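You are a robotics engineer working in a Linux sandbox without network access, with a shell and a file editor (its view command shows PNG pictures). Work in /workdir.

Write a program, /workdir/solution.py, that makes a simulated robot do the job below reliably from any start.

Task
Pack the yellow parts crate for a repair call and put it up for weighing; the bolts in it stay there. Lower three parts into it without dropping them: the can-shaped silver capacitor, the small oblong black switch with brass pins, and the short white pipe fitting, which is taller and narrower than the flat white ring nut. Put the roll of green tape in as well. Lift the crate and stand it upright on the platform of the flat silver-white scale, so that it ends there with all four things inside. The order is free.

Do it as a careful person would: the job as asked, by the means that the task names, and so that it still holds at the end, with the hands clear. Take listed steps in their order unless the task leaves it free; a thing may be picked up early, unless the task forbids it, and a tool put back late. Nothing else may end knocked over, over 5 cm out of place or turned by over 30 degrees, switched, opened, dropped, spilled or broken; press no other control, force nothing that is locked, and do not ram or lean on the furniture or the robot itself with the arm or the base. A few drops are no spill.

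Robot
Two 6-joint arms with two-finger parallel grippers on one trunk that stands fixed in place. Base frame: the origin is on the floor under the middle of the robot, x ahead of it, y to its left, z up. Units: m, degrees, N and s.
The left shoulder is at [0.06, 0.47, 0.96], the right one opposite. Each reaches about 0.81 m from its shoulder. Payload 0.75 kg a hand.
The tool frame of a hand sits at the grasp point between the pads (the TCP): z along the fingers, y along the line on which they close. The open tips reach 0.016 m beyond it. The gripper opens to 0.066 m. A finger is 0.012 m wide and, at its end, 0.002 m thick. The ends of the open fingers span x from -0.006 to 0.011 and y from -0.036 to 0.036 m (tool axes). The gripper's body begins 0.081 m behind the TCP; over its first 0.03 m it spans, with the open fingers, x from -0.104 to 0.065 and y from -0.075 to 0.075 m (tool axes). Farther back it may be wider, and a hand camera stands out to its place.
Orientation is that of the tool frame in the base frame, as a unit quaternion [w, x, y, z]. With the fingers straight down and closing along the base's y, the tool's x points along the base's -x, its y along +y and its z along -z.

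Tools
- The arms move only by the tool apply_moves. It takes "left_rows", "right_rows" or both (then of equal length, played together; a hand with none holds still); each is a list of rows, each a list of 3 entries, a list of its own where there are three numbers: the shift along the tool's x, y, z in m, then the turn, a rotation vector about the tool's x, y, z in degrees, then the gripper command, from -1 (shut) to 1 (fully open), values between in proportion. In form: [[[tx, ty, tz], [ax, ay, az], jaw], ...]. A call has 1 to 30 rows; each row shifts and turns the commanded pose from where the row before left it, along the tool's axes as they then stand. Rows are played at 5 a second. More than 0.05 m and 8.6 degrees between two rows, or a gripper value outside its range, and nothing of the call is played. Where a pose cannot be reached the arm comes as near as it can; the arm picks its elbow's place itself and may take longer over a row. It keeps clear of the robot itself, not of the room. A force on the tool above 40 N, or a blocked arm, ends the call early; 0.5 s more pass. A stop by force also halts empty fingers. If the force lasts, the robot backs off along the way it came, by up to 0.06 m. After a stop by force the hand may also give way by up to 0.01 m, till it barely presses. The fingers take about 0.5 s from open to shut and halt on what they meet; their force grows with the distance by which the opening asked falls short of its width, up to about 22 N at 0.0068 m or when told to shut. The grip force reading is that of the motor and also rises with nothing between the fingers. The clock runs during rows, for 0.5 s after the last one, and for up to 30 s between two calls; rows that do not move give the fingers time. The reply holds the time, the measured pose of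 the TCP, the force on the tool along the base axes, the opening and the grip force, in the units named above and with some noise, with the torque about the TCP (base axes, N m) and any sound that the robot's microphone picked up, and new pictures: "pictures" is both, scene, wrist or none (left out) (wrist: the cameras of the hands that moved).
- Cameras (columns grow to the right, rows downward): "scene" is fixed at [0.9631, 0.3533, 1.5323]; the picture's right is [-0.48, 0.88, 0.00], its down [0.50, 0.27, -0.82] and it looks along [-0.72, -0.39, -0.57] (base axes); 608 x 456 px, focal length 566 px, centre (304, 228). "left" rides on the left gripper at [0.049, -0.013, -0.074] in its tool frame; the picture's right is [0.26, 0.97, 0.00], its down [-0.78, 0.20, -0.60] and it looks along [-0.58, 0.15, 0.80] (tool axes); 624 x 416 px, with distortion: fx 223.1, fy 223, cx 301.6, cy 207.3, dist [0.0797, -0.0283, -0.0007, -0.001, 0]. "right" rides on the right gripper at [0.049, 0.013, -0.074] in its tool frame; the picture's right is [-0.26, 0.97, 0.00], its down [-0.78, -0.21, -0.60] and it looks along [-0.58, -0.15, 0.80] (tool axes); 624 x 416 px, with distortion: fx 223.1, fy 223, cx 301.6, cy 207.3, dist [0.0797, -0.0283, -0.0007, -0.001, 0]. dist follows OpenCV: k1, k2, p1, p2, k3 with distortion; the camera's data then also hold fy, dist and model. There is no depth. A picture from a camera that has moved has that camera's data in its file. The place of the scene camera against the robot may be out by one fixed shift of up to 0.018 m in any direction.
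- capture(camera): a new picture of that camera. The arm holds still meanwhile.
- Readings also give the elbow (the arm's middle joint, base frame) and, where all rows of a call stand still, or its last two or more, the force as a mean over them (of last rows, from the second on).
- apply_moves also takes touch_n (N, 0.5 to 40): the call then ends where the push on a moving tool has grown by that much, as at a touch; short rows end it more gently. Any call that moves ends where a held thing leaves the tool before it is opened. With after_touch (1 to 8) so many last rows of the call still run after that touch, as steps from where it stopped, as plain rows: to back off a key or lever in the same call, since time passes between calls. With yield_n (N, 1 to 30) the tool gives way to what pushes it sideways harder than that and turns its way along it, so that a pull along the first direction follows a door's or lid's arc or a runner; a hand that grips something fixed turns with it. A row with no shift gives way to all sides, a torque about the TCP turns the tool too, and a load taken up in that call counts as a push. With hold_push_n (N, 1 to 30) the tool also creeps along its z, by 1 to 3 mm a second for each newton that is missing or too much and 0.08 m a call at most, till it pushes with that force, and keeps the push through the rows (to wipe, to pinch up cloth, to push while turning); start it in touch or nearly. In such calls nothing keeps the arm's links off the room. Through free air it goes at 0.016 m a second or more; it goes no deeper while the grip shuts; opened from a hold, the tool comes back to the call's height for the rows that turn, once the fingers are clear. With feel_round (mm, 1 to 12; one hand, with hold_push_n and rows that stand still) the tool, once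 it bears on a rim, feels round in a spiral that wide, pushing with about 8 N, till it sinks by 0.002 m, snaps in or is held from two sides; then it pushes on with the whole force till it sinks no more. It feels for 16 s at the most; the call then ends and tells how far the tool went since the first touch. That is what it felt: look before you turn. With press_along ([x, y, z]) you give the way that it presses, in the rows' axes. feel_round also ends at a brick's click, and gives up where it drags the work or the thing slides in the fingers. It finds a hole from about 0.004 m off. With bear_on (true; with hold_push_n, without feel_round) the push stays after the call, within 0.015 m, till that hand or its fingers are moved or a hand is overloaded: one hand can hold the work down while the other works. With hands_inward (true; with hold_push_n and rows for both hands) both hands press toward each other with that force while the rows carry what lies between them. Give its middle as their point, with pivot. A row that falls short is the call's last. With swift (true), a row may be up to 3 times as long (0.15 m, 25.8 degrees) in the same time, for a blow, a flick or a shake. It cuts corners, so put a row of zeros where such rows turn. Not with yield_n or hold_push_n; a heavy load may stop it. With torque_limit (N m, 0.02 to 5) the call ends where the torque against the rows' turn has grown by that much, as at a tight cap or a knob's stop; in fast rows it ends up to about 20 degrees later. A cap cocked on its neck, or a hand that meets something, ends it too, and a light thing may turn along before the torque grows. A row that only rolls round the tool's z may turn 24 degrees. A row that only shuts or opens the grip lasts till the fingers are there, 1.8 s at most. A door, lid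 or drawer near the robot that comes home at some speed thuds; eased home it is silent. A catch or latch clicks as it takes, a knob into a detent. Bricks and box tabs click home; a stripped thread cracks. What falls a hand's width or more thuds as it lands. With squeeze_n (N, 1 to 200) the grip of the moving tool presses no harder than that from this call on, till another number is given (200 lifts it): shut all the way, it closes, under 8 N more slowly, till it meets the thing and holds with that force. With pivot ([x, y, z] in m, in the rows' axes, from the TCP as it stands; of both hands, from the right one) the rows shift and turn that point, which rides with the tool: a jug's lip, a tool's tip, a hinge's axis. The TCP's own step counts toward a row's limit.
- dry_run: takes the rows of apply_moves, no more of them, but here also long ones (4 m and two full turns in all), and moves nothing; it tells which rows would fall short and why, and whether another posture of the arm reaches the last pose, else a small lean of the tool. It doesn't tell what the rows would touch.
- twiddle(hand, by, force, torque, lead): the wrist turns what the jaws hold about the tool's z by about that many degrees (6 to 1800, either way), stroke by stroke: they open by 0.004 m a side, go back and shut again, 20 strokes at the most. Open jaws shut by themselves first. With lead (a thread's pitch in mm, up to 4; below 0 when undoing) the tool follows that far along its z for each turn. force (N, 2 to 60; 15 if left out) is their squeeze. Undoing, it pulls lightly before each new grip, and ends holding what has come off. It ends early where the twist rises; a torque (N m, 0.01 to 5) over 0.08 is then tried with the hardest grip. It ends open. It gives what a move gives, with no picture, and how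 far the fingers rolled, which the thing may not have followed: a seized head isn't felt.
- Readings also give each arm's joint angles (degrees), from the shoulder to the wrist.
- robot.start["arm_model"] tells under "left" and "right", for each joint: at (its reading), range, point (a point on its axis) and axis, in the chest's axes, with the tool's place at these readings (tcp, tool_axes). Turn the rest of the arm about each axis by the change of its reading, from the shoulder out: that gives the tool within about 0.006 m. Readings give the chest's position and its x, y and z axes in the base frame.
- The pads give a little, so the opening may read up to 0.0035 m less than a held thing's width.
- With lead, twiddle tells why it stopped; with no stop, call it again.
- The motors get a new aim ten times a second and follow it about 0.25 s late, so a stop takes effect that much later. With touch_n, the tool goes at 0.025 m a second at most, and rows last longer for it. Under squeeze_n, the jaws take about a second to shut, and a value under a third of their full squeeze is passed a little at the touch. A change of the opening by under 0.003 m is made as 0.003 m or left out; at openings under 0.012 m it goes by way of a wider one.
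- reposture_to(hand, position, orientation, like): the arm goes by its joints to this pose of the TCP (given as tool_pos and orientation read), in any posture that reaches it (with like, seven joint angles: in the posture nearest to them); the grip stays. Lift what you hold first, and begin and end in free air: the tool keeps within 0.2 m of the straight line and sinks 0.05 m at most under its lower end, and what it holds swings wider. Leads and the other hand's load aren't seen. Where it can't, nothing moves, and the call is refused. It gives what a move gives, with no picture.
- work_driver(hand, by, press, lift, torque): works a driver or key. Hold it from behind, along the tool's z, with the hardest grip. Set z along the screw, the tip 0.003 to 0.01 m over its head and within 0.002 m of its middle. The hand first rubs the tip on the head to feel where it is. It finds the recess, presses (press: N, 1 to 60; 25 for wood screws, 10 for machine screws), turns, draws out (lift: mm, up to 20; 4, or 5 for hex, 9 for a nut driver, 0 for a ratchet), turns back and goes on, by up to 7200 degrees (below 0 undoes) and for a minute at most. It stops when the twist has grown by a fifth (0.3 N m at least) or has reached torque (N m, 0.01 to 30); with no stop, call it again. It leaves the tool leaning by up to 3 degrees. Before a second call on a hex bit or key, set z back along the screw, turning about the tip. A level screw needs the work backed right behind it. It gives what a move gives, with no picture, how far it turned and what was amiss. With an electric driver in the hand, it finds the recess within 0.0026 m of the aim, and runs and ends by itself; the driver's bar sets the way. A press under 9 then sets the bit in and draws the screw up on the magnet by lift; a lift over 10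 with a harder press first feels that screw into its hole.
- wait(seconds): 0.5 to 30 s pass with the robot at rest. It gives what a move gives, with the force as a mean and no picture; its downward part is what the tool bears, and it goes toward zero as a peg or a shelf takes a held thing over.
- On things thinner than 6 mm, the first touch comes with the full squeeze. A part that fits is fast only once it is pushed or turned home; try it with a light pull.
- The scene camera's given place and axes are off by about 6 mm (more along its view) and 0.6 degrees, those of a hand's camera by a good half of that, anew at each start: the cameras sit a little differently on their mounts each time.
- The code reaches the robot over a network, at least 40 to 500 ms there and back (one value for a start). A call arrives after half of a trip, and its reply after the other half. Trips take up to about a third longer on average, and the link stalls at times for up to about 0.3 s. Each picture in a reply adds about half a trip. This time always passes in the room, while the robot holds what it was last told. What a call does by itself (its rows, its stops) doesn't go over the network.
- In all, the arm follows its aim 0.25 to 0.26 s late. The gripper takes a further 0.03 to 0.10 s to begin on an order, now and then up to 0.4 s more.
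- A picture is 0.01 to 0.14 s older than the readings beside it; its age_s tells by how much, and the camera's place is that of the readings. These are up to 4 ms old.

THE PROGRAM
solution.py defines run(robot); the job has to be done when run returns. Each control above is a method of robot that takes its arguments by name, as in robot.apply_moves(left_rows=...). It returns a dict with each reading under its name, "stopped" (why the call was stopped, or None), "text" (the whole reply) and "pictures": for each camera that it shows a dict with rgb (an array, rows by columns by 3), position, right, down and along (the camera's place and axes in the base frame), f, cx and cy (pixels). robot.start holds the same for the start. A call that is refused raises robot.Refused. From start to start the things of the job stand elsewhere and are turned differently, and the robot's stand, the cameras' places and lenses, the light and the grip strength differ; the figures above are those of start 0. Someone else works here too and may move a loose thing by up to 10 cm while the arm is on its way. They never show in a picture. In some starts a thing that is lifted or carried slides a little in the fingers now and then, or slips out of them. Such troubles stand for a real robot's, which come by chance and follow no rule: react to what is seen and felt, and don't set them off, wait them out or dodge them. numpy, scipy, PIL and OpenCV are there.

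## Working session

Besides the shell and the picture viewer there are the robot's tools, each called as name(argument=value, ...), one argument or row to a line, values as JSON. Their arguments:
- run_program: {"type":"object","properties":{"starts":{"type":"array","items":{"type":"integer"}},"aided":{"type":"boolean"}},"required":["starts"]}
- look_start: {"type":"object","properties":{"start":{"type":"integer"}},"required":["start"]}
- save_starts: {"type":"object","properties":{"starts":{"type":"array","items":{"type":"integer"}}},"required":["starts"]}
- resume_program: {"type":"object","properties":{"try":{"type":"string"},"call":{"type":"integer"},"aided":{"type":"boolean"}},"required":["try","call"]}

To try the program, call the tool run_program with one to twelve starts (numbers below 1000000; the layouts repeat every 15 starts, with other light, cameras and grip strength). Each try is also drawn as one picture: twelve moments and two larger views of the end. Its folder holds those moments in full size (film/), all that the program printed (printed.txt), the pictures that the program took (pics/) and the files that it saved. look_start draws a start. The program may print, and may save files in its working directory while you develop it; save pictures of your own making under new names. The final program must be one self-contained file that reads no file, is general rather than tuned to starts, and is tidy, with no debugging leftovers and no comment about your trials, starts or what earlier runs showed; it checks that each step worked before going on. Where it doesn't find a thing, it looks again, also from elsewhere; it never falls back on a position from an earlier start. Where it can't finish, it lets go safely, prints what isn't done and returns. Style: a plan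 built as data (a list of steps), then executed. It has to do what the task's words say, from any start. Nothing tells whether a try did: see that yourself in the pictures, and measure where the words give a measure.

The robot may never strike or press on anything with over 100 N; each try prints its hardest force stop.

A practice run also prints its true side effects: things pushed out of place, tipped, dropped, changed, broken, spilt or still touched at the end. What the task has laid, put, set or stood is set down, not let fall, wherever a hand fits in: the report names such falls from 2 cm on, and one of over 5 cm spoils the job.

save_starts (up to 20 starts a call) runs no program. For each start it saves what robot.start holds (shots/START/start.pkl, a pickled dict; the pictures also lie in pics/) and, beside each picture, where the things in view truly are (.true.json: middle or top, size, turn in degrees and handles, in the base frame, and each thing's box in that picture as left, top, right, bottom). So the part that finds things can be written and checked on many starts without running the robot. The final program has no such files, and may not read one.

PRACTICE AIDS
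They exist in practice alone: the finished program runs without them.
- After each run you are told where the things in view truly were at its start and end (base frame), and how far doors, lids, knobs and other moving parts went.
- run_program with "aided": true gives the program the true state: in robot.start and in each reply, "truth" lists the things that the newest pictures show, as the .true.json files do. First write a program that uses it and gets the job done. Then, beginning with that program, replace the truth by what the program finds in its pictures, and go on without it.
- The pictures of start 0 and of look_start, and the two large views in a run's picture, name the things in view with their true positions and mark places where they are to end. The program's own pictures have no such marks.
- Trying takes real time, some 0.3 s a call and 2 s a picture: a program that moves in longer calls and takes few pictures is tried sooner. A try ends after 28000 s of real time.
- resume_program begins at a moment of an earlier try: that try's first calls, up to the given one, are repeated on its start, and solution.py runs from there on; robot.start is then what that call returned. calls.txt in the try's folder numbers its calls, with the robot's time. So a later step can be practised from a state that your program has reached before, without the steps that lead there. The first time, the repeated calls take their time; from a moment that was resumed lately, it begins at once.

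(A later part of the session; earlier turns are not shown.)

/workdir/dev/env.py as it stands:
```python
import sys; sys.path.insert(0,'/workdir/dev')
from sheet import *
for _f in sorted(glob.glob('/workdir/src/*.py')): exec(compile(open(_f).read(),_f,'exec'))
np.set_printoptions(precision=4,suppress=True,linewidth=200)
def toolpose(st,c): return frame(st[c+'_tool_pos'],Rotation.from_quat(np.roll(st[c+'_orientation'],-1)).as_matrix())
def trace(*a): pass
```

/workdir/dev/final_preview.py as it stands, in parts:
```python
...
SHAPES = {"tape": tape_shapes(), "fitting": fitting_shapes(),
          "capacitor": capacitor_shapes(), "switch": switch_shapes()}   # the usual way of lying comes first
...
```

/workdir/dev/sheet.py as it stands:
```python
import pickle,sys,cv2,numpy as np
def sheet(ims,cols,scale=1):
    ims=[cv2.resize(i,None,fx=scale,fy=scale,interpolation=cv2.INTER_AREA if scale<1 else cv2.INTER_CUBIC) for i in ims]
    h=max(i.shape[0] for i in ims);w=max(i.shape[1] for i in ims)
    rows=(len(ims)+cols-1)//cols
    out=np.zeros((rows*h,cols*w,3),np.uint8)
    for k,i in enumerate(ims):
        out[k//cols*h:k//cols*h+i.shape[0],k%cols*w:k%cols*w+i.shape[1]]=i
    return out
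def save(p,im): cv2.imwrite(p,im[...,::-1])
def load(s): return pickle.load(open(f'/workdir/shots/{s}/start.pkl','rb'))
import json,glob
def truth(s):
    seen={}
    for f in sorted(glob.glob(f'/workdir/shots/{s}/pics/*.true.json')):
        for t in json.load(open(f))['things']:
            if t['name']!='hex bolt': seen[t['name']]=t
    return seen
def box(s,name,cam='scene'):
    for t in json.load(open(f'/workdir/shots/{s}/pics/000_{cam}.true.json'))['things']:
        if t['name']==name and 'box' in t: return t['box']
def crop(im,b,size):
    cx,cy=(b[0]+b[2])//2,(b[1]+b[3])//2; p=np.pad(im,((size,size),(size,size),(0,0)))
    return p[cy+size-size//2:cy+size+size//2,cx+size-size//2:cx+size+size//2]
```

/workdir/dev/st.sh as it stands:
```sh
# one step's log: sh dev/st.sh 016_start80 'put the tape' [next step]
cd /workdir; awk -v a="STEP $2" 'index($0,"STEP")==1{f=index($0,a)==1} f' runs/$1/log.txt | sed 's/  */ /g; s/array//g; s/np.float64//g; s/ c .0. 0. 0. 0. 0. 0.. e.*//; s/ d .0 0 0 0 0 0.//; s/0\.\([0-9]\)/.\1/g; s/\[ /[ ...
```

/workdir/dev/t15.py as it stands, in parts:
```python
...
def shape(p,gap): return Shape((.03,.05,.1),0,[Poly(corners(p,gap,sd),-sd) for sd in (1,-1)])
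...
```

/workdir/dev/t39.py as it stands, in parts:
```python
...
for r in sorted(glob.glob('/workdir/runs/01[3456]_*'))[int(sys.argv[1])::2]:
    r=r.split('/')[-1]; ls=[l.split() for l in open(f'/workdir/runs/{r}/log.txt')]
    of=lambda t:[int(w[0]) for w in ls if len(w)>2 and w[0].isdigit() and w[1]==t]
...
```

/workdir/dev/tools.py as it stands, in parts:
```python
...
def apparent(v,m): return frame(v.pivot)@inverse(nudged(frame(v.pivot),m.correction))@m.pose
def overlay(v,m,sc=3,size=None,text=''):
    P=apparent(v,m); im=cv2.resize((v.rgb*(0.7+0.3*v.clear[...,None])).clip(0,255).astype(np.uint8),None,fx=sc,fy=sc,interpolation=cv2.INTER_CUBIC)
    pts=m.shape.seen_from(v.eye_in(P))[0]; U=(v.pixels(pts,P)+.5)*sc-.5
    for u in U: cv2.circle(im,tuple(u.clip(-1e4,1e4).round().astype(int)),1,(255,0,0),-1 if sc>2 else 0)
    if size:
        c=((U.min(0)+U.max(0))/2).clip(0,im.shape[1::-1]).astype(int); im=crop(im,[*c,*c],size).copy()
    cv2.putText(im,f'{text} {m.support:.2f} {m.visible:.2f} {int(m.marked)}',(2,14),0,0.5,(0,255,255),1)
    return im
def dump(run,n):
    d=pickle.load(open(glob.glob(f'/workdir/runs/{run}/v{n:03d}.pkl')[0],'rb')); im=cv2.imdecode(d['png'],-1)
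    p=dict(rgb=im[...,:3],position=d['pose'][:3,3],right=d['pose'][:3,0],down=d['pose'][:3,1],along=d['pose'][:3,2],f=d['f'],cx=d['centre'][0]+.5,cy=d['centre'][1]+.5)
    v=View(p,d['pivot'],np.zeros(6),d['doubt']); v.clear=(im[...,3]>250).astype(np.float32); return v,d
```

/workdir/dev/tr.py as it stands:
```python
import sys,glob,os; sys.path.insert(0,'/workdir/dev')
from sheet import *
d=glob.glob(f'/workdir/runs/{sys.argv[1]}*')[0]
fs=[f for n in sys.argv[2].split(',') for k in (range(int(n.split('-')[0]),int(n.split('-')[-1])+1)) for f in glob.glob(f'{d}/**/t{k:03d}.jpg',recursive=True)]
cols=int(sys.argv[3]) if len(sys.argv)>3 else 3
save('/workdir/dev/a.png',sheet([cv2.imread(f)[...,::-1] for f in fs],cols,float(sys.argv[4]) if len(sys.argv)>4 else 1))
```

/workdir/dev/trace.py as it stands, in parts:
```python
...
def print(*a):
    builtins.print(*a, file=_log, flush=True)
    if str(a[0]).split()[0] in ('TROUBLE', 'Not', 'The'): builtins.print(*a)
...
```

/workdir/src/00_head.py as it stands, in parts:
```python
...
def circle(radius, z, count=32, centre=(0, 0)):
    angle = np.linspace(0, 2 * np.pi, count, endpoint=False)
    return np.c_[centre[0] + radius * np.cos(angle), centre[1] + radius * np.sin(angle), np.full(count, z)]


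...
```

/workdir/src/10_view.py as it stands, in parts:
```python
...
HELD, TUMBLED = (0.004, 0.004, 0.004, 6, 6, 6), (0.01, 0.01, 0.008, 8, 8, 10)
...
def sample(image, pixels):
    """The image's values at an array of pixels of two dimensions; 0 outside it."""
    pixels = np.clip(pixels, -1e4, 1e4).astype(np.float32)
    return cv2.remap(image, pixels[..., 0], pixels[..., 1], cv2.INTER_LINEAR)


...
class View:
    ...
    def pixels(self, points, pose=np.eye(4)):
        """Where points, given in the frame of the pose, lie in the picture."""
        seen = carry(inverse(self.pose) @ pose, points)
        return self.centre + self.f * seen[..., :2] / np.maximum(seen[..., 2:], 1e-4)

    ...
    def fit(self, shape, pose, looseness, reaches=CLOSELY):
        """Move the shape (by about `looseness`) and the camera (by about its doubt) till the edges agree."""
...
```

run_program(
  starts=[104,105,106,107,108,109,110,111],
)

```text
start 104: the program ran to its end; ended at 328 s after 148 calls; force stops 0; side effects: none; picture: runs/017_start104/film.png
truly, at the start (base frame, m): run capacitor middle [0.312, 0.302, 0.909], turned 123.0 degrees; parts bin middle [0.351, -0.021, 0.922], turned 166.0 degrees; pressure switch middle [0.41, 0.183, 0.873], turned 33.0 degrees; union tailpiece middle [0.456, -0.317, 0.881], turned 46.0 degrees; insulating tape middle [0.344, -0.24, 0.869], turned 154.0 degrees; kitchen scale pan top [0.55, 0.018, 0.878], turned 0.0 degrees; hex bolt middle [0.312, -0.078, 0.869], turned -170.0 degrees; hex bolt middle [0.337, 0.056, 0.869], turned 163.0 degrees; hex bolt middle [0.321, -0.031, 0.869], turned 162.0 degrees; hex bolt middle [0.365, -0.089, 0.869], turned 179.0 degrees; hex bolt middle [0.335, 0.006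, 0.869], turned 168.0 degrees; hex bolt middle [0.373, -0.05, 0.869], turned 157.0 degrees; hex bolt middle [0.393, 0.036, 0.869], turned 149.0 degrees; hex bolt middle [0.38, -0.001, 0.869], turned 169.0 degrees; kitchen scale middle [0.55, 0.0, 0.869], turned 0.0 degrees; kitchen scale tare button middle [0.605, -0.086, 0.879], slid to -0.0 (shut 0.0, open 0.002)
truly, at the end (base frame, m): run capacitor middle [0.507, -0.031, 0.913], turned 107.0 degrees; parts bin middle [0.532, 0.025, 0.94], turned 172.0 degrees; pressure switch middle [0.563, 0.033, 0.899], turned -3.0 degrees; union tailpiece middle [0.539, -0.002, 0.931], turned -10.0 degrees; insulating tape middle [0.559, -0.052, 0.899], turned 148.0 degrees; long nut driver middle [0.548, 0.487, 0.871], turned -90.0 degrees; hex bolt middle [0.512, 0.1, 0.887], turned 168.0 degrees
truly, parts that move: kitchen scale tare button slides from 0 (shut) to 2 (open) mm: -0 at the start, -0 to -0 on the way, -0 at the end; upper puller jaw turns from -6 (shut) to 28 (open) degrees: 19.3 at the start, 19.3 to 19.3 on the way, 19.3 at the end; front puller jaw turns from -6 (shut) to 28 (open) degrees: -1.2 at the start, -1.2 to -1.2 on the way, -1.2 at the end; puller spindle slides from -60 (shut) to 2 (open) mm: 0 at the start, 0 to 0 on the way, 0 at the end
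cwd /workdir/runs/017_start104 fault ('capacitor', 1, 0.35)
TROUBLE injected ('capacitor', 1, 0.35) [array([0.31 , 0.306, 0.992])] [0.0]
TROUBLE put the capacitor into the crate: the held thing left the tool
The packed crate stands on the scale.

start 105: the program ran to its end; ended at 398 s after 184 calls; force stops 0; side effects: capacitor was dropped, not set down; picture: runs/017_start105/film.png
truly, at the start (base frame, m): run capacitor middle [0.375, 0.168, 0.909], turned -57.0 degrees; parts bin middle [0.37, 0.0, 0.922], turned 0.0 degrees; pressure switch middle [0.427, 0.279, 0.873], turned -99.0 degrees; union tailpiece middle [0.411, -0.318, 0.881], turned 115.0 degrees; insulating tape middle [0.413, -0.18, 0.869], turned -8.0 degrees; kitchen scale pan top [0.55, 0.018, 0.878], turned 0.0 degrees; hex bolt middle [0.343, -0.066, 0.869], turned -18.0 degrees; hex bolt middle [0.34, 0.063, 0.869], turned 13.0 degrees; hex bolt middle [0.346, -0.026, 0.869], turned 2.0 degrees; hex bolt middle [0.341, 0.023, 0.869], turned -10.0 degrees; hex bolt middle [0.395, 0.065, 0.869], turned 24.0 degrees; hex bolt middle [0.401, -0.072, 0.869], turned -4.0 degrees; hex bolt middle [0.392, -0.023, 0.869], turned 2.0 degrees; hex bolt middle [0.397, 0.016, 0.869], turned -5.0 degrees; kitchen scale middle [0.55, 0.0, 0.869], turned 0.0 degrees
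truly, at the end (base frame, m): run capacitor middle [0.304, 0.141, 0.879], turned -80.0 degrees; parts bin middle [0.533, 0.022, 0.94], turned -11.0 degrees; pressure switch middle [0.549, 0.02, 0.9], turned 179.0 degrees; union tailpiece middle [0.513, -0.04, 0.916], turned 122.0 degrees; insulating tape middle [0.561, -0.034, 0.896], turned -32.0 degrees; kitchen scale pan top [0.55, 0.018, 0.878], turned 0.0 degrees
truly, parts that move: kitchen scale tare button slides from 0 (shut) to 2 (open) mm: -0 at the start, -0 to -0 on the way, -0 at the end; shaft seal box lid turns from 0 (shut) to 150 (open) degrees: -0 at the start, -0 to -0 on the way, -0 at the end; repair kit box lid turns from 0 (shut) to 150 (open) degrees: -0 at the start, -0 to -0 on the way, -0 at the end; bearing box lid turns from 0 (shut) to 150 (open) degrees: -0 at the start, -0 to -0 on the way, -0 at the end; upper puller jaw turns from -6 (shut) to 28 (open) degrees: 19.3 at the start, 19.3 to 19.3 on the way, 19.3 at the end; front puller jaw turns from -6 (shut) to 28 (open) degrees: -1.2 at the start, -1.2 to -1.2 on the way, -1.2 at the end; worn bearing inner race turns from 0 (shut) to 360 (open) degrees: 0 at the start, 0 to 0 on the way, 0 at the end; puller spindle slides from -60 (shut) to 2 (open) mm: 0 at the start, 0 to 0 on the way, 0 at the end
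cwd /workdir/runs/017_start105 fault ('capacitor', 2, 0.1)
TROUBLE injected ('capacitor', 2, 0.1) [array([0.374, 0.156, 1.112])] [0.0]
TROUBLE put the capacitor into the crate: the held thing left the tool
TROUBLE put the capacitor into the crate: no hand gets at the capacitor
TROUBLE put the capacitor into the crate: the capacitor is not to be seen
TROUBLE put the capacitor into the crate: no hand gets at the capacitor
TROUBLE put the capacitor into the crate: no hand gets at the capacitor
TROUBLE put the capacitor into the crate: no hand gets at the capacitor
TROUBLE put the capacitor into the crate: no hand gets at the capacitor
Not done: put the capacitor into the crate

start 106: the program ran to its end; ended at 316 s after 147 calls; force stops 0; side effects: none; picture: runs/017_start106/film.png
truly, at the start (base frame, m): run capacitor middle [0.415, 0.216, 0.909], turned -41.0 degrees; parts bin middle [0.352, -0.032, 0.922], turned -4.0 degrees; pressure switch middle [0.492, 0.162, 0.873], turned 111.0 degrees; union tailpiece middle [0.472, -0.382, 0.881], turned 125.0 degrees; insulating tape middle [0.337, -0.36, 0.869], turned -178.0 degrees; kitchen scale pan top [0.55, -0.032, 0.878], turned 0.0 degrees; hex bolt middle [0.327, 0.033, 0.869], turned 8.0 degrees; hex bolt middle [0.325, -0.007, 0.869], turned -14.0 degrees; hex bolt middle [0.32, -0.095, 0.869], turned -22.0 degrees; hex bolt middle [0.382, 0.031, 0.869], turned 20.0 degrees; hex bolt middle [0.378, -0.106, 0.869], turned -8.0 degrees; hex bolt middle [0.38, -0.018, 0.869], turned -9.0 degrees; hex bolt middle [0.326, -0.056, 0.869], turned -2.0 degrees; hex bolt middle [0.373, -0.056, 0.869], turned -2.0 degrees; kitchen scale middle [0.55, -0.05, 0.869], turned 0.0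 degrees; kitchen scale tare button middle [0.605, -0.136, 0.879], slid to -0.0 (shut 0.0, open 0.002)
truly, at the end (base frame, m): run capacitor middle [0.537, 0.022, 0.931], turned -133.0 degrees; parts bin middle [0.535, -0.021, 0.94], turned -9.0 degrees; pressure switch middle [0.536, -0.017, 0.895], turned 168.0 degrees; union tailpiece middle [0.498, -0.083, 0.912], turned -146.0 degrees; insulating tape middle [0.554, -0.101, 0.891], turned 177.0 degrees; long nut driver middle [0.548, 0.437, 0.871], turned -90.0 degrees
truly, parts that move: kitchen scale tare button slides from 0 (shut) to 2 (open) mm: -0 at the start, -0 to -0 on the way, -0 at the end; upper puller jaw turns from -6 (shut) to 28 (open) degrees: 19.3 at the start, 19.3 to 19.3 on the way, 19.3 at the end; front puller jaw turns from -6 (shut) to 28 (open) degrees: -1.2 at the start, -1.2 to -1.2 on the way, -1.2 at the end; puller screw turns from -14400 (shut) to 480 (open) degrees: -0 at the start, -0 to -0 on the way, -0 at the end
cwd /workdir/runs/017_start106 fault ('tape', 2, 0.1)
TROUBLE injected ('tape', 2, 0.1) [array([ 0.344, -0.31 ,  1.061])] [0.0]
TROUBLE put the tape into the crate: the held thing left the tool
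The packed crate stands on the scale.

start 107: the program ran to its end; ended at 334 s after 134 calls; force stops 0; side effects: none; picture: runs/017_start107/film.png
truly, at the start (base frame, m): run capacitor middle [0.379, 0.166, 0.909], turned 30.0 degrees; parts bin middle [0.354, -0.056, 0.922], turned -13.0 degrees; pressure switch middle [0.45, 0.254, 0.873], turned 36.0 degrees; union tailpiece middle [0.421, -0.388, 0.881], turned -52.0 degrees; insulating tape middle [0.37, -0.243, 0.869], turned 28.0 degrees; kitchen scale pan top [0.55, -0.032, 0.878], turned 0.0 degrees; hex bolt middle [0.313, -0.114, 0.869], turned -30.0 degrees; hex bolt middle [0.339, 0.012, 0.869], turned 0.0 degrees; hex bolt middle [0.325, -0.076, 0.869], turned -10.0 degrees; hex bolt middle [0.369, -0.133, 0.869], turned -17.0 degrees; hex bolt middle [0.331, -0.027, 0.869], turned -23.0 degrees; hex bolt middle [0.371, -0.083, 0.869], turned -11.0 degrees; hex bolt middle [0.383, -0.046, 0.869], turned -18.0 degrees; kitchen scale middle [0.55, -0.05, 0.869], turned 0.0 degrees
truly, at the end (base frame, m): run capacitor middle [0.538, 0.018, 0.931], turned -75.0 degrees; parts bin middle [0.537, -0.024, 0.94], turned -9.0 degrees; pressure switch middle [0.557, -0.02, 0.9], turned 176.0 degrees; union tailpiece middle [0.525, -0.093, 0.918], turned -55.0 degrees; insulating tape middle [0.557, -0.107, 0.891], turned -26.0 degrees; long nut driver middle [0.548, 0.437, 0.871], turned -90.0 degrees; hex bolt middle [0.499, -0.083, 0.887], turned -27.0 degrees
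truly, parts that move: kitchen scale tare button slides from 0 (shut) to 2 (open) mm: -0 at the start, -0 to -0 on the way, -0 at the end; front puller jaw turns from -6 (shut) to 28 (open) degrees: -1.2 at the start, -1.2 to -1.2 on the way, -1.2 at the end; upper puller jaw turns from -6 (shut) to 28 (open) degrees: 19.3 at the start, 19.3 to 19.3 on the way, 19.3 at the end
cwd /workdir/runs/017_start107 fault ('fitting', 2, 0.1)
TROUBLE injected ('fitting', 2, 0.1) [array([ 0.416, -0.34 ,  1.069])] [0.0]
TROUBLE put the fitting into the crate: the held thing left the tool
The packed crate stands on the scale.

start 108: the program ran to its end; ended at 329 s after 152 calls; force stops 0; side effects: none; picture: runs/017_start108/film.png
truly, at the start (base frame, m): run capacitor middle [0.36, 0.114, 0.909], turned -131.0 degrees; parts bin middle [0.37, -0.05, 0.922], turned 0.0 degrees; pressure switch middle [0.477, 0.253, 0.873], turned 149.0 degrees; union tailpiece middle [0.511, -0.322, 0.881], turned -20.0 degrees; insulating tape middle [0.355, -0.351, 0.869], turned -2.0 degrees; kitchen scale pan top [0.55, -0.032, 0.878], turned 0.0 degrees; hex bolt middle [0.343, -0.116, 0.869], turned -18.0 degrees; hex bolt middle [0.346, -0.076, 0.869], turned 2.0 degrees; hex bolt middle [0.341, -0.027, 0.869], turned -10.0 degrees; hex bolt middle [0.401, -0.122, 0.869], turned -4.0 degrees; hex bolt middle [0.392, -0.073, 0.869], turned 2.0 degrees; hex bolt middle [0.34, 0.013, 0.869], turned 13.0 degrees; hex bolt middle [0.397, -0.034, 0.869], turned -5.0 degrees; long nut driver middle [0.548, 0.437, 0.871], turned -90.0 degrees; kitchen scale middle [0.55, -0.05, 0.869], turned 0.0 degrees
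truly, at the end (base frame, m): run capacitor middle [0.536, 0.012, 0.931], turned -163.0 degrees; parts bin middle [0.535, -0.028, 0.94], turned -10.0 degrees; pressure switch middle [0.549, -0.026, 0.9], turned 170.0 degrees; union tailpiece middle [0.527, -0.072, 0.915], turned -10.0 degrees; insulating tape middle [0.546, -0.111, 0.895], turned -16.0 degrees; long nut driver middle [0.548, 0.437, 0.871], turned -90.0 degrees; hex bolt middle [0.496, -0.088, 0.887], turned -28.0 degrees
truly, parts that move: kitchen scale tare button slides from 0 (shut) to 2 (open) mm: -0 at the start, -0 to -0 on the way, -0 at the end; shaft seal box lid turns from 0 (shut) to 150 (open) degrees: -0 at the start, -0 to -0 on the way, -0 at the end; upper puller jaw turns from -6 (shut) to 28 (open) degrees: 19.3 at the start, 19.3 to 19.3 on the way, 19.3 at the end; puller spindle slides from -60 (shut) to 2 (open) mm: 0 at the start, 0 to 0 on the way, 0 at the end; front puller jaw turns from -6 (shut) to 28 (open) degrees: -1.2 at the start, -1.2 to -1.2 on the way, -1.2 at the end
cwd /workdir/runs/017_start108 fault ('switch', 2, 0.1)
TROUBLE injected ('switch', 2, 0.1) [array([0.481, 0.216, 1.062])] [0.0]
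TROUBLE put the switch into the crate: the held thing left the tool
TROUBLE put the fitting into the crate: the fitting is not where it was
The packed crate stands on the scale.

start 109: the program ran to its end; ended at 296 s after 148 calls; force stops 0; side effects: pipe union was dropped, not set down; picture: runs/017_start109/film.png
truly, at the start (base frame, m): run capacitor middle [0.278, 0.246, 0.909], turned 154.0 degrees; parts bin middle [0.32, -0.05, 0.922], turned 0.0 degrees; pressure switch middle [0.426, 0.161, 0.873], turned -151.0 degrees; union tailpiece middle [0.395, -0.343, 0.881], turned -66.0 degrees; insulating tape middle [0.292, -0.289, 0.869], turned -70.0 degrees; kitchen scale pan top [0.5, -0.032, 0.878], turned 0.0 degrees; hex bolt middle [0.293, -0.115, 0.869], turned -18.0 degrees; hex bolt middle [0.352, -0.122, 0.869], turned -4.0 degrees; hex bolt middle [0.296, -0.076, 0.869], turned 2.0 degrees; hex bolt middle [0.342, -0.072, 0.869], turned 2.0 degrees; hex bolt middle [0.347, -0.034, 0.869], turned -5.0 degrees; hex bolt middle [0.291, -0.027, 0.869], turned -10.0 degrees; long nut driver middle [0.498, 0.437, 0.871], turned -90.0 degrees; hex bolt middle [0.29, 0.013, 0.869], turned 13.0 degrees; hex bolt middle [0.345, 0.015, 0.869], turned 24.0 degrees; kitchen scale middle [0.5, -0.05, 0.869], turned 0.0 degrees
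truly, at the end (base frame, m): run capacitor middle [0.278, 0.246, 0.909], turned 154.0 degrees; parts bin middle [0.484, -0.03, 0.94], turned -10.0 degrees; pressure switch middle [0.525, 0.051, 0.898], turned 159.0 degrees; union tailpiece middle [0.459, -0.086, 0.903], turned -17.0 degrees; insulating tape middle [0.516, -0.065, 0.896], turned -86.0 degrees; kitchen scale pan top [0.5, -0.032, 0.878], turned 0.0 degrees; pump seal plate middle [0.628, -0.295, 0.894], turned -105.0 degrees
truly, parts that move: kitchen scale tare button slides from 0 (shut) to 2 (open) mm: -0 at the start, -0 to -0 on the way, -0 at the end; shaft seal box lid turns from 0 (shut) to 150 (open) degrees: -0 at the start, -0 to -0 on the way, -0 at the end; front puller jaw turns from -6 (shut) to 28 (open) degrees: -1.2 at the start, -1.2 to -1.2 on the way, -1.2 at the end; upper puller jaw turns from -6 (shut) to 28 (open) degrees: 19.3 at the start, 19.3 to 19.3 on the way, 19.3 at the end
cwd /workdir/runs/017_start109 fault ('crate', 2, 0.5, [0])
TROUBLE put the tape into the crate: the tape is not where it was
TROUBLE injected ('crate', 2, 0.5, [0]) [array([0.254, 0.046, 1.018])] [0.0031]
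TROUBLE stand the crate on the scale: the held thing left the tool
The packed crate stands on the scale.

start 110: the program ran to its end; ended at 349 s after 167 calls; force stops 0; side effects: none; picture: runs/017_start110/film.png
truly, at the start (base frame, m): run capacitor middle [0.402, 0.085, 0.909], turned 65.0 degrees; parts bin middle [0.37, -0.1, 0.922], turned 0.0 degrees; pressure switch middle [0.534, 0.169, 0.873], turned 12.0 degrees; union tailpiece middle [0.427, -0.294, 0.881], turned -42.0 degrees; insulating tape middle [0.311, -0.398, 0.869], turned 48.0 degrees; kitchen scale pan top [0.55, -0.082, 0.878], turned 0.0 degrees; hex bolt middle [0.343, -0.166, 0.869], turned -18.0 degrees; hex bolt middle [0.346, -0.126, 0.869], turned 2.0 degrees; hex bolt middle [0.401, -0.172, 0.869], turned -4.0 degrees; hex bolt middle [0.392, -0.123, 0.869], turned 2.0 degrees; hex bolt middle [0.341, -0.077, 0.869], turned -10.0 degrees; hex bolt middle [0.397, -0.084, 0.869], turned -5.0 degrees; hex bolt middle [0.34, -0.037, 0.869], turned 13.0 degrees; hex bolt middle [0.395, -0.035, 0.869], turned 24.0 degrees; long nut driver middle [0.548, 0.387, 0.871], turned -90.0 degrees; kitchen scale middle [0.55, -0.1, 0.869], turned 0.0 degrees
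truly, at the end (base frame, m): run capacitor middle [0.538, -0.009, 0.931], turned 27.0 degrees; parts bin middle [0.549, -0.055, 0.94], turned 1.0 degrees; pressure switch middle [0.578, -0.091, 0.897], turned 21.0 degrees; union tailpiece middle [0.529, -0.1, 0.916], turned -12.0 degrees; insulating tape middle [0.587, -0.134, 0.904], turned 37.0 degrees; kitchen scale pan top [0.55, -0.082, 0.878], turned 0.0 degrees; long nut driver middle [0.548, 0.387, 0.871], turned -90.0 degrees; pump seal plate middle [0.678, -0.345, 0.894], turned -105.0 degrees
truly, parts that move: kitchen scale tare button slides from 0 (shut) to 2 (open) mm: -0 at the start, -0 to -0 on the way, -0 at the end; shaft seal box lid turns from 0 (shut) to 150 (open) degrees: -0 at the start, -0 to -0 on the way, -0 at the end
cwd /workdir/runs/017_start110 fault ('crate', 3, 0.5, [0, 1])
TROUBLE injected ('crate', 3, 0.5, [0, 1]) [array([0.292, 0.005, 1.018]), array([ 0.292, -0.112,  1.021])] [0.0, 0.0]
TROUBLE stand the crate on the scale: the held thing left the tool
The packed crate stands on the scale.

start 111: the program ran to its end; ended at 314 s after 126 calls; force stops 0; side effects: pipe union was dropped, not set down; picture: runs/017_start111/film.png
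truly, at the start (base frame, m): run capacitor middle [0.255, 0.208, 0.909], turned 31.0 degrees; parts bin middle [0.311, -0.046, 0.922], turned -172.0 degrees; pressure switch middle [0.373, 0.236, 0.873], turned 35.0 degrees; union tailpiece middle [0.454, -0.276, 0.881], turned -166.0 degrees; insulating tape middle [0.31, -0.271, 0.869], turned 75.0 degrees; kitchen scale pan top [0.5, -0.032, 0.878], turned 0.0 degrees; hex bolt middle [0.296, -0.114, 0.869], turned -148.0 degrees; hex bolt middle [0.35, -0.104, 0.869], turned -159.0 degrees; hex bolt middle [0.287, -0.066, 0.869], turned -176.0 degrees; hex bolt middle [0.343, -0.065, 0.869], turned 179.0 degrees; hex bolt middle [0.286, -0.027, 0.869], turned -170.0 degrees; hex bolt middle [0.331, -0.017, 0.869], turned -169.0 degrees; long nut driver middle [0.498, 0.437, 0.871], turned -90.0 degrees; hex bolt middle [0.328, 0.023, 0.869], turned 171.0 degrees; hex bolt middle [0.269, 0.02, 0.869], turned -175.0 degrees; kitchen scale middle [0.5, -0.05, 0.869], turned 0.0 degrees
truly, at the end (base frame, m): run capacitor middle [0.546, 0.065, 0.931], turned 17.0 degrees; parts bin middle [0.492, -0.012, 0.94], turned 169.0 degrees; pressure switch middle [0.525, -0.005, 0.898], turned 168.0 degrees; union tailpiece middle [0.447, -0.052, 0.914], turned -126.0 degrees; insulating tape middle [0.498, -0.089, 0.896], turned 110.0 degrees; kitchen scale pan top [0.5, -0.032, 0.878], turned 0.0 degrees; pump seal plate middle [0.628, -0.295, 0.894], turned -105.0 degrees; housing screw middle [0.465, -0.76, 0.864], turned 8.0 degrees
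truly, parts that move: kitchen scale tare button slides from 0 (shut) to 2 (open) mm: -0 at the start, -0 to -0 on the way, -0 at the end; upper puller jaw turns from -6 (shut) to 28 (open) degrees: 19.3 at the start, 19.3 to 19.3 on the way, 19.3 at the end
cwd /workdir/runs/017_start111 fault ('fitting', 2, 1.0)
TROUBLE injected ('fitting', 2, 1.0) [array([ 0.312, -0.067,  1.072])] [0.0]
TROUBLE put the fitting into the crate: the held thing left the tool
TROUBLE stand the crate on the scale: the crate does not follow the hands
The packed crate stands on the scale.
```

```bash
cd /workdir; sh dev/st.sh 017_start109 'look over'; sh dev/st.sh 017_start109 'put the capacitor'; sh dev/st.sh 017_start109 'put the fitting'; sh dev/st.sh 017_start109 'stand'
```

```text
STEP look over the bench
 7 tape .95/1.00/1 [.296 -.268 .86 ] 3 d []
 8 fitting .97/1.00/1 [.4 -.318 .86 ] 2 d []
 9 capacitor none
 10 switch .86/1.00/1 [.429 .183 .86 ] -150 d []
STEP put the capacitor into the crate
 32 guess none
 33 guess none
 34 crate .96/.43/1 [.321 -.032 .86 ] 1 c [.1 2.3 1.1 .2 -.3 0. ] e [-.9 12.3 2.2 -1.1 -1.2 -2.1]
 35 inside .57/1.00/1 [.335 .023 .877] 87 d [14 55 17 0 -1 86] c [-.1 .1 -1.1 -0. 0. 0. ] e [-.8 14.7 3.2 -.9 -1.5 -2.1]
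 36 crate .90/.42/1 [.321 -.032 .86 ] 1 c [1.6 -.3 1.1 .4 .7 -0. ] e [1.7 1.8 1.7 -.1 2.4 1.4]
 37 inside .60/1.00/1 [.302 -.099 .887] 1 d [-19 -68 27 2 2 -1] c [.3 -1. -3.6 .1 -.2 0. ] e [3.4 1.5 2.9 .3 3.1 1.4]
noted capacitor 1 3 [-.02 -.067 .027]
STEP put the fitting into the crate
 38 fitting .99/1.00/1 [.396 -.335 .86 ] -1 d [-3 -3 0 0 0 -2] c [-0. -0. -2.3 .1 .1 0. ] e [2.7 8.4 2.3 .3 3.1 1.4]
grasp fitting right 27.5
 39 aim .99/.78/1 [.395 -.334 .86 ] 0 d [0 1 0 0 0 1] c [-.1 -0. -.3 .4 -.4 0. ] e [2.1 6.7 0. .4 3.2 1.4]
gap fitting .0094 [1. .6 2.4]
put 27.5 [-29. -71. 67.]
 40 watch .95/.97/1 [.321 -.031 .86 ] 1
 41 held .74/.48/1 [.3 -.1 1.033] 56 d [0 3 0 1 -1 0]
 42 crate .99/.46/1 [.321 -.031 .86 ] 1 c [-.2 5.9 .7 -.1 -1.5 -.3] e [1.7 5.4 -.2 .7 2.8 1.4]
down [1.7 -1.8 1. ]
 43 crate .97/.39/1 [.321 -.031 .86 ] 1 c [.3 -.2 -1.1 .2 -.3 .2] e [1.1 9.1 .4 .6 1.2 1.1]
 44 inside 1.00/1.00/1 [.3 -.102 .864] 0 d [5 0 -64 2 -1 -58] c [-.3 -.1 2.3 -0. .1 -0. ] e [1.4 8.9 -.7 .8 .9 1.3]
noted fitting 0 2 [-.023 -.07 .004]
STEP stand the crate on the scale
 45 watch .96/1.00/1 [.321 -.031 .86 ] 1
 46 watch .97/1.00/1 [.321 -.031 .86 ] 1
 47 scale .99/1.00/1 [.5 -.026 .86 ] 1
in place? [-179. -21.4 -18. 0. 0. .4] 149.5
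pinch 5.7 [-.018 .005] [((.058), 35), ((-.058), 35)]
 48 watch .96/.88/1 [.321 -.031 .86 ] 1
 49 crate .67/.44/1 [.321 -.031 .86 ] 1 c [-1.2 2.5 1.8 .4 -1.5 0. ] e [-.6 11.7 2.6 -.9 -1.5 -2.1]
 50 crate .92/.50/1 [.321 -.031 .86 ] 1 c [.7 4.1 -.6 .1 -0. -.2] e [1.1 7.1 -.6 .8 .9 1.3]
 51 watch .95/.74/1 [.321 -.031 .86 ] 1
gaps [.0027, .0027]
hands [([-.3, -2.2, -4.2, -.2, .5, .4]), ([-.2, -1. , -3.1, -.4, .8, -.9])] [.0027, .0027]
TROUBLE injected ('crate', 2, .5, [0]) [([.254, .046, 1.018])] [.0031]
TROUBLE stand the crate on the scale: the held thing left the tool
hands [([1.7, -2.2, 2.7, -2.2, -1. , -0. ]), ([2.4, -1. , 7.7, .5, -.8, .6])] [.0027, .0031]
 52 watch .95/.73/1 [.328 -.012 .872] -4 d [3 11 -1 3 -1 0]
 53 watch .87/1.00/1 [.328 -.012 .872] -4
 54 watch .90/1.00/1 [.325 -.021 .86 ] -3 d [-3 -9 0 0 0 0]
 55 watch .99/1.00/1 [.326 -.02 .86 ] -3 d [1 0 0 0 -1 0]
 56 scale 1.00/1.00/1 [.5 -.026 .86 ] 1
in place? [-175.3 -1.6 -18. 0. 0. -4.1] 152.4
pinch 5.7 [-.018 .005] [((.058), 35), ((-.058), 35)]
 57 watch .88/.84/1 [.325 -.021 .86 ] -3
 58 crate .73/.44/1 [.325 -.021 .86 ] -3 c [-.8 1.9 -.3 .2 -.4 .8] e [-1.5 11.4 3.5 -.5 -3. -2.1]
 59 crate .98/.50/1 [.325 -.021 .86 ] -3 c [3.4 3.4 -1. -.5 .1 .8] e [1.5 9. -1. .9 .9 1.1]
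 60 watch .87/.75/1 [.325 -.021 .86 ] -3
gaps [.0027, .0027]
hands [([-1.4, -.4, -6.4, .4, .8, .7]), ([-.9, .9, -5.8, -.5, .7, -.7])] [.0027, .0027]
hands [([-2.5, -1.4, -.4, .1, .4, -.1]), ([-2.8, .2, .7, .1, .2, .8])] [.0027, .0027]
 61 watch .99/.75/1 [.317 -.003 .905] -10 d [-3 2 1 0 3 -1]
 62 scale .99/1.00/1 [.5 -.026 .86 ] 1
crate off [-6.7 2.2 .5 .4 3.7 -.7]
hands [([.4, .7, .6, .2, .1, -.5]), ([-.7, 1. , 1. , .2, 0. , -.4])] [.0027, .0027]
 63 watch .95/.76/1 [.323 -.004 .906] -10 d [0 1 0 0 0 0]
 64 scale 1.00/1.00/1 [.5 -.026 .86 ] 1
crate off [-.4 1.2 1. .5 .3 -.4]
hands [([-.4, 1.4, 1.9, -.2, -.1, .2]), ([1.1, .1, -2.4, -.1, .1, -.3])] [.0027, .0027]
 65 watch .98/.37/1 [.479 .004 .904] -9 d [-4 7 -1 0 1 0]
crate off [-3.2 7.3 -.8 .3 1.4 .3]
hands [([.2, -.7, -.5, .2, .5, .1]), ([.1, -.3, -1.2, .1, .6, .1])] [.0031, .0027]
 66 watch .98/.37/1 [.481 -.003 .903] -9
crate off [-.6 -0. -1.8 0. .4 -.1]
hands [([2.6, .1, 8.6, -1. , -.3, .6]), ([2.3, -.4, 1.2, .8, -.8, -.3])] [.0031, .0031]
 67 watch .99/.37/1 [.481 -.002 .885] -9 d [-4 2 0 0 2 0]
 68 watch .95/.53/1 [.484 -.008 .878] -9 d [3 -6 0 0 0 0]
 69 watch .98/.52/1 [.482 -.008 .877] -9 d [-2 0 -1 0 1 0]
in place? [-15.9 0. 0. 0. 0. -10. ] 3.9
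The packed crate stands on the scale.
```

View /workdir/runs/017_start109/film.png

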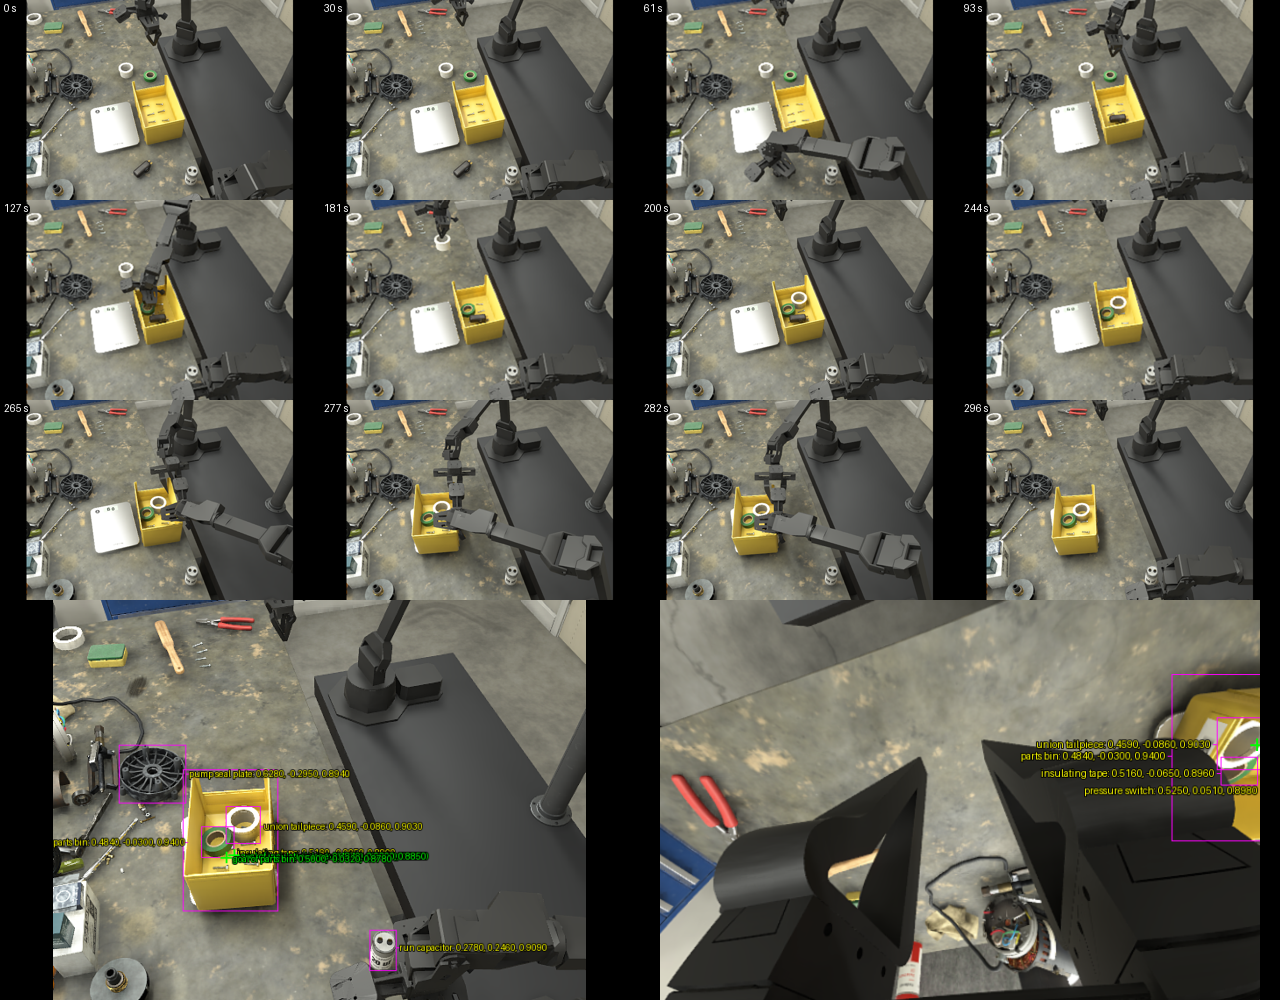

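```bash
cd /workdir; cat dev/tools.py | head -80; python3 dev/tr.py 017_start109 9,32,35,37 2 1.0
```

```text
from env import *
import time
TRUE={'tape':'insulating tape','fitting':'union tailpiece','capacitor':'run capacitor','switch':'pressure switch','crate':'parts bin','scale':'kitchen scale'}
def mkview(r,c,doubt=None,err=None):
    p=r['pictures'][c]; err=np.zeros(6) if err is None else err
    if c=='scene': return View(p,p['position'],err,doubt or [.0]*6)
    T=toolpose(r,c); v=View(p,T[:3,3],err,doubt or [.003]*3+[1]*3); v.cover(fingers(r[c+'_finger_gap']),nudged(T,err),5); return v
def cpose(t): return standing(*t['centre'][:2],t['yaw'])
def apparent(v,m): return frame(v.pivot)@inverse(nudged(frame(v.pivot),m.correction))@m.pose
def overlay(v,m,sc=3,size=None,text=''):
    P=apparent(v,m); im=cv2.resize((v.rgb*(0.7+0.3*v.clear[...,None])).clip(0,255).astype(np.uint8),None,fx=sc,fy=sc,interpolation=cv2.INTER_CUBIC)
    pts=m.shape.seen_from(v.eye_in(P))[0]; U=(v.pixels(pts,P)+.5)*sc-.5
    for u in U: cv2.circle(im,tuple(u.clip(-1e4,1e4).round().astype(int)),1,(255,0,0),-1 if sc>2 else 0)
    if size:
        c=((U.min(0)+U.max(0))/2).clip(0,im.shape[1::-1]).astype(int); im=crop(im,[*c,*c],size).copy()
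    cv2.putText(im,f'{text} {m.support:.2f} {m.visible:.2f} {int(m.marked)}',(2,14),0,0.5,(0,255,255),1)
    return im
def dump(run,n):
    d=pickle.load(open(glob.glob(f'/workdir/runs/{run}/v{n:03d}.pkl')[0],'rb')); im=cv2.imdecode(d['png'],-1)
    p=dict(rgb=im[...,:3],position=d['pose'][:3,3],right=d['pose'][:3,0],down=d['pose'][:3,1],along=d['pose'][:3,2],f=d['f'],cx=d['centre'][0]+.5,cy=d['centre'][1]+.5)
    v=View(p,d['pivot'],np.zeros(6),d['doubt']); v.clear=(im[...,3]>250).astype(np.float32); return v,d
```

View /workdir/dev/a.png

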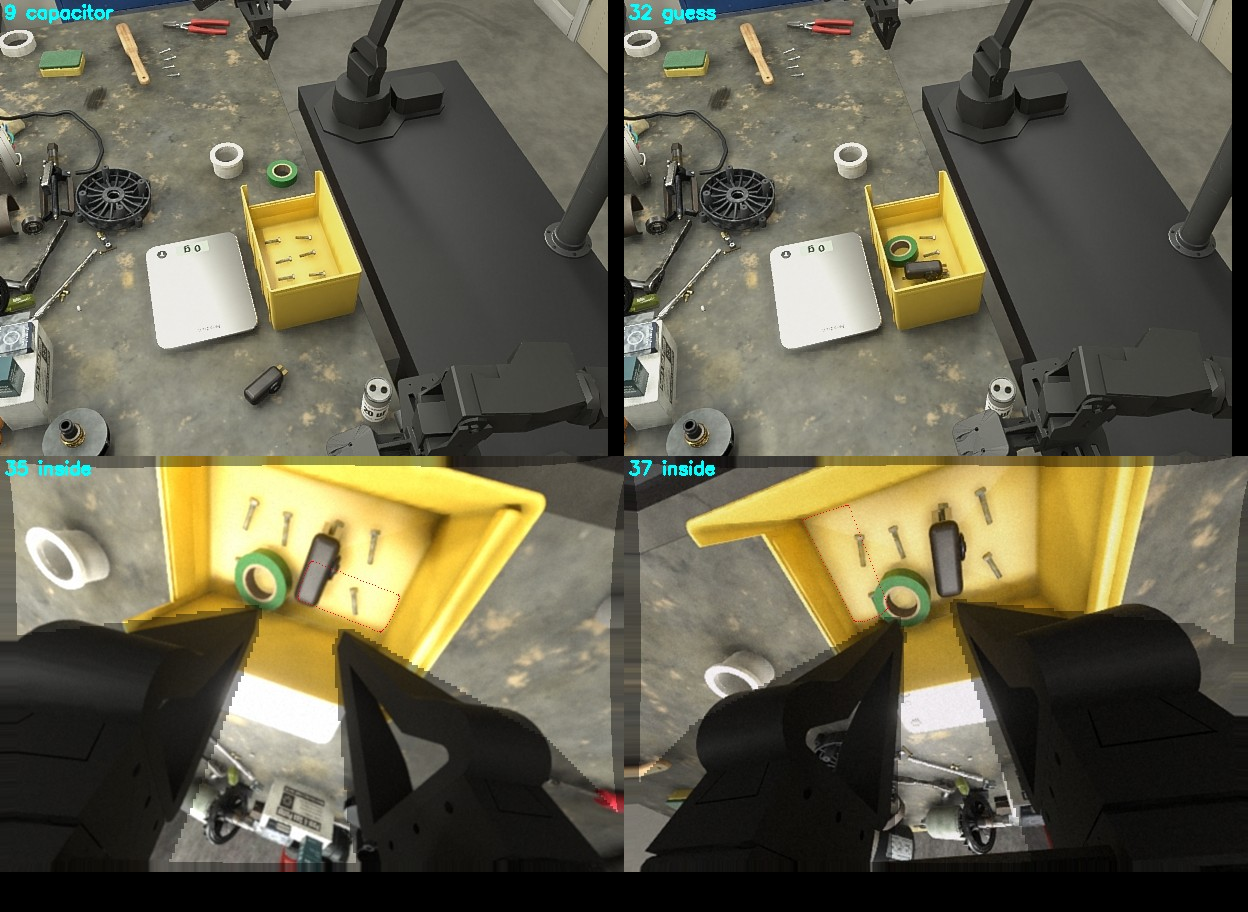

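```bash
cd /workdir/dev; cat env.py; export OPENBLAS_NUM_THREADS=1; cat > t40.py <<'E'
from tools import *
import re
rows=[]; ims=[]
for run in sorted(glob.glob('/workdir/runs/01[4-7]_*')):
    name=None
    for l in open(run+'/log.txt'):
        m=re.match(r'STEP put the (\w+)',l)
        if m: name=m.group(1)
        m=re.match(r' *(\d+) inside (\S+)',l)
        if m and name=='capacitor':
            v,d=dump(run.split('/')[-1],int(m.group(1)))
            if d['found'] is None: print(run,'none'); continue
            best=max((v.fit(s,d['found'],TUMBLED) for s in SHAPES[name]),key=lambda m:m.quality)
            k=SHAPES[name].index(best.shape); P=apparent(v,best)
            pts=best.shape.marks[0].high if k else circle(0.012,0.087,12)
            px=v.pixels(pts,P)[None]; y=sample(v.tones,px)[0,:,0]; c=np.median(sample(v.rgb,px)[0],0)
            ratio=np.median(sample(v.rgb,px)[0,:,2]/sample(v.rgb,px)[0,:,1].clip(1))
            print(run[-12:],m.group(1),m.group(2),k,round(best.support,2),'yellow',np.median(y).round(2),c.round(),ratio.round(2))
            if k: ims.append(overlay(v,best,2,300,run[-7:]))
save(sheet(ims,5),'a.png') if 'sheet' in globals() else None
E
python3 t40.py 2>&1 | tail -60; grep -n "def sheet\|def save" -A4 *.py | head -20
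```

```text
import sys; sys.path.insert(0,'/workdir/dev')
from sheet import *
for _f in sorted(glob.glob('/workdir/src/*.py')): exec(compile(open(_f).read(),_f,'exec'))
np.set_printoptions(precision=4,suppress=True,linewidth=200)
def toolpose(st,c): return frame(st[c+'_tool_pos'],Rotation.from_quat(np.roll(st[c+'_orientation'],-1)).as_matrix())
def trace(*a): pass
/014_start10 33 0.62/1.00/1 0 0.82 yellow 0.2 [221. 212. 211.] 0.99
/014_start11 34 0.93/1.00/1 0 0.91 yellow 0.24 [220. 219. 207.] 0.95
/014_start13 34 0.76/1.00/1 0 0.72 yellow -0.0 [178. 178. 177.] 1.0
/014_start14 34 0.63/1.00/1 0 0.5 yellow 0.02 [147. 149. 145.] 0.98
/014_start20 39 0.80/0.90/1 1 0.82 yellow 0.73 [228. 217. 191.] 0.9
/014_start22 34 0.76/0.83/1 1 0.76 yellow 0.37 [237. 229. 223.] 0.97
/014_start24 40 0.55/1.00/1 0 0.48 yellow -0.12 [170. 174. 176.] 1.01
/014_start24 42 0.69/1.00/1 0 0.69 yellow 0.09 [167. 167. 163.] 0.97
/014_start27 40 0.63/1.00/1 0 0.62 yellow 0.24 [234. 236. 229.] 0.97
/015_start60 34 0.70/1.00/1 0 0.67 yellow 0.12 [236. 236. 234.] 0.99
/015_start61 34 0.66/0.95/1 0 0.6 yellow 0.16 [217. 219. 208.] 0.96
/015_start62 39 0.42/0.84/1 0 0.4 yellow 0.18 [162. 165. 152.] 0.93
/015_start62 41 0.65/1.00/1 0 0.66 yellow 0.16 [137. 137. 127.] 0.94
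/015_start63 34 0.69/1.00/1 0 0.69 yellow 1.48 [254. 249. 235.] 0.94
/015_start65 39 0.61/1.00/1 0 0.61 yellow 0.35 [231. 223. 213.] 0.96
/015_start67 33 0.78/1.00/1 0 0.78 yellow 0.11 [254. 254. 254.] 1.0
/015_start68 38 0.71/1.00/1 0 0.71 yellow 0.66 [253. 251. 248.] 0.99
/015_start72 33 0.76/1.00/1 0 0.76 yellow 0.37 [225. 218. 207.] 0.95
/016_start64 38 0.60/0.94/1 0 0.61 yellow 0.2 [196. 194. 186.] 0.95
/016_start64 40 0.71/0.95/1 0 0.68 yellow 0.07 [189. 191. 186.] 0.98
/016_start66 39 0.72/1.00/1 0 0.71 yellow 0.31 [254. 254. 254.] 1.0
/016_start69 34 0.64/0.99/1 1 0.69 yellow -0.12 [227. 238. 240.] 1.0
/016_start70 33 0.74/1.00/1 0 0.73 yellow 0.12 [253. 253. 254.] 1.0
/016_start71 34 0.65/1.00/1 0 0.64 yellow 1.34 [253. 230. 212.] 0.92
/016_start73 34 0.78/1.00/1 0 0.78 yellow 0.3 [212. 209. 197.] 0.94
/016_start74 34 0.57/0.96/1 0 0.56 yellow -0.29 [176. 185. 191.] 1.03
/016_start74 36 0.70/0.97/1 0 0.7 yellow 0.11 [202. 199. 197.] 0.99
/016_start76 51 0.84/0.77/1 1 0.73 yellow 0.21 [198. 193. 184.] 0.96
/016_start80 34 0.83/1.00/1 0 0.82 yellow 0.35 [254. 254. 254.] 1.0
/016_start95 34 0.85/1.00/1 0 0.83 yellow -0.14 [228. 233. 236.] 1.01
017_start104 38 0.66/1.00/1 1 0.62 yellow 2.0 [254. 253. 187.] 0.74
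017_start105 41 0.57/1.00/1 1 0.63 yellow 2.0 [250. 216. 116.] 0.54
017_start105 43 0.52/1.00/1 1 0.56 yellow 2.0 [234. 202. 108.] 0.56
017_start106 38 0.79/1.00/1 0 0.79 yellow -0.08 [228. 233. 232.] 1.0
017_start107 34 0.81/1.00/1 0 0.82 yellow 0.16 [254. 254. 254.] 1.0
017_start108 38 0.73/1.00/1 0 0.73 yellow 0.01 [231. 230. 226.] 1.0
017_start109 35 0.57/1.00/1 1 0.56 yellow 2.0 [254. 248. 157.] 0.67
017_start109 37 0.60/1.00/1 1 0.54 yellow 2.0 [229. 199. 119.] 0.59
017_start110 36 0.82/1.00/1 0 0.82 yellow -0.08 [210. 214. 214.] 1.0
017_start111 34 0.76/1.00/1 0 0.75 yellow 0.52 [254. 254. 254.] 1.0
Traceback (most recent call last):
  File "/workdir/dev/t40.py", line 20, in <module>
    save(sheet(ims,5),'a.png') if 'sheet' in globals() else None
    ~~~~^^^^^^^^^^^^^^^^^^^^^^
  File "/workdir/dev/sheet.py", line 10, in save
    def save(p,im): cv2.imwrite(p,im[...,::-1])
                                  ~~^^^^^^^^^^
TypeError: string indices must be integers, not 'tuple'
base.py:37:    def save(s,name='log.pkl'): pickle.dump(s.log,open(name,'wb'))
base.py-38-def ik(h,p,R):
base.py-39-    sg=1 if h=='left' else -1
base.py-40-    d=np.array(p)-0.1997*R[:,2]-[0.06,0.47*sg,0.96]; L=np.linalg.norm(d); az=np.arctan2(d[1],d[0]); r=np.hypot(d[0],d[1])
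base.py-41-    L1,L2=0.3059,0.3; Lc=min(L,0.6058)
--
sheet.py:2:def sheet(ims,cols,scale=1):
sheet.py-3-    ims=[cv2.resize(i,None,fx=scale,fy=scale,interpolation=cv2.INTER_AREA if scale<1 else cv2.INTER_CUBIC) for i in ims]
sheet.py-4-    h=max(i.shape[0] for i in ims);w=max(i.shape[1] for i in ims)
sheet.py-5-    rows=(len(ims)+cols-1)//cols
sheet.py-6-    out=np.zeros((rows*h,cols*w,3),np.uint8)
--
sheet.py:10:def save(p,im): cv2.imwrite(p,im[...,::-1])
sheet.py-11-def load(s): return pickle.load(open(f'/workdir/shots/{s}/start.pkl','rb'))
sheet.py-12-import json,glob
sheet.py-13-def truth(s):
sheet.py-14-    seen={}
```

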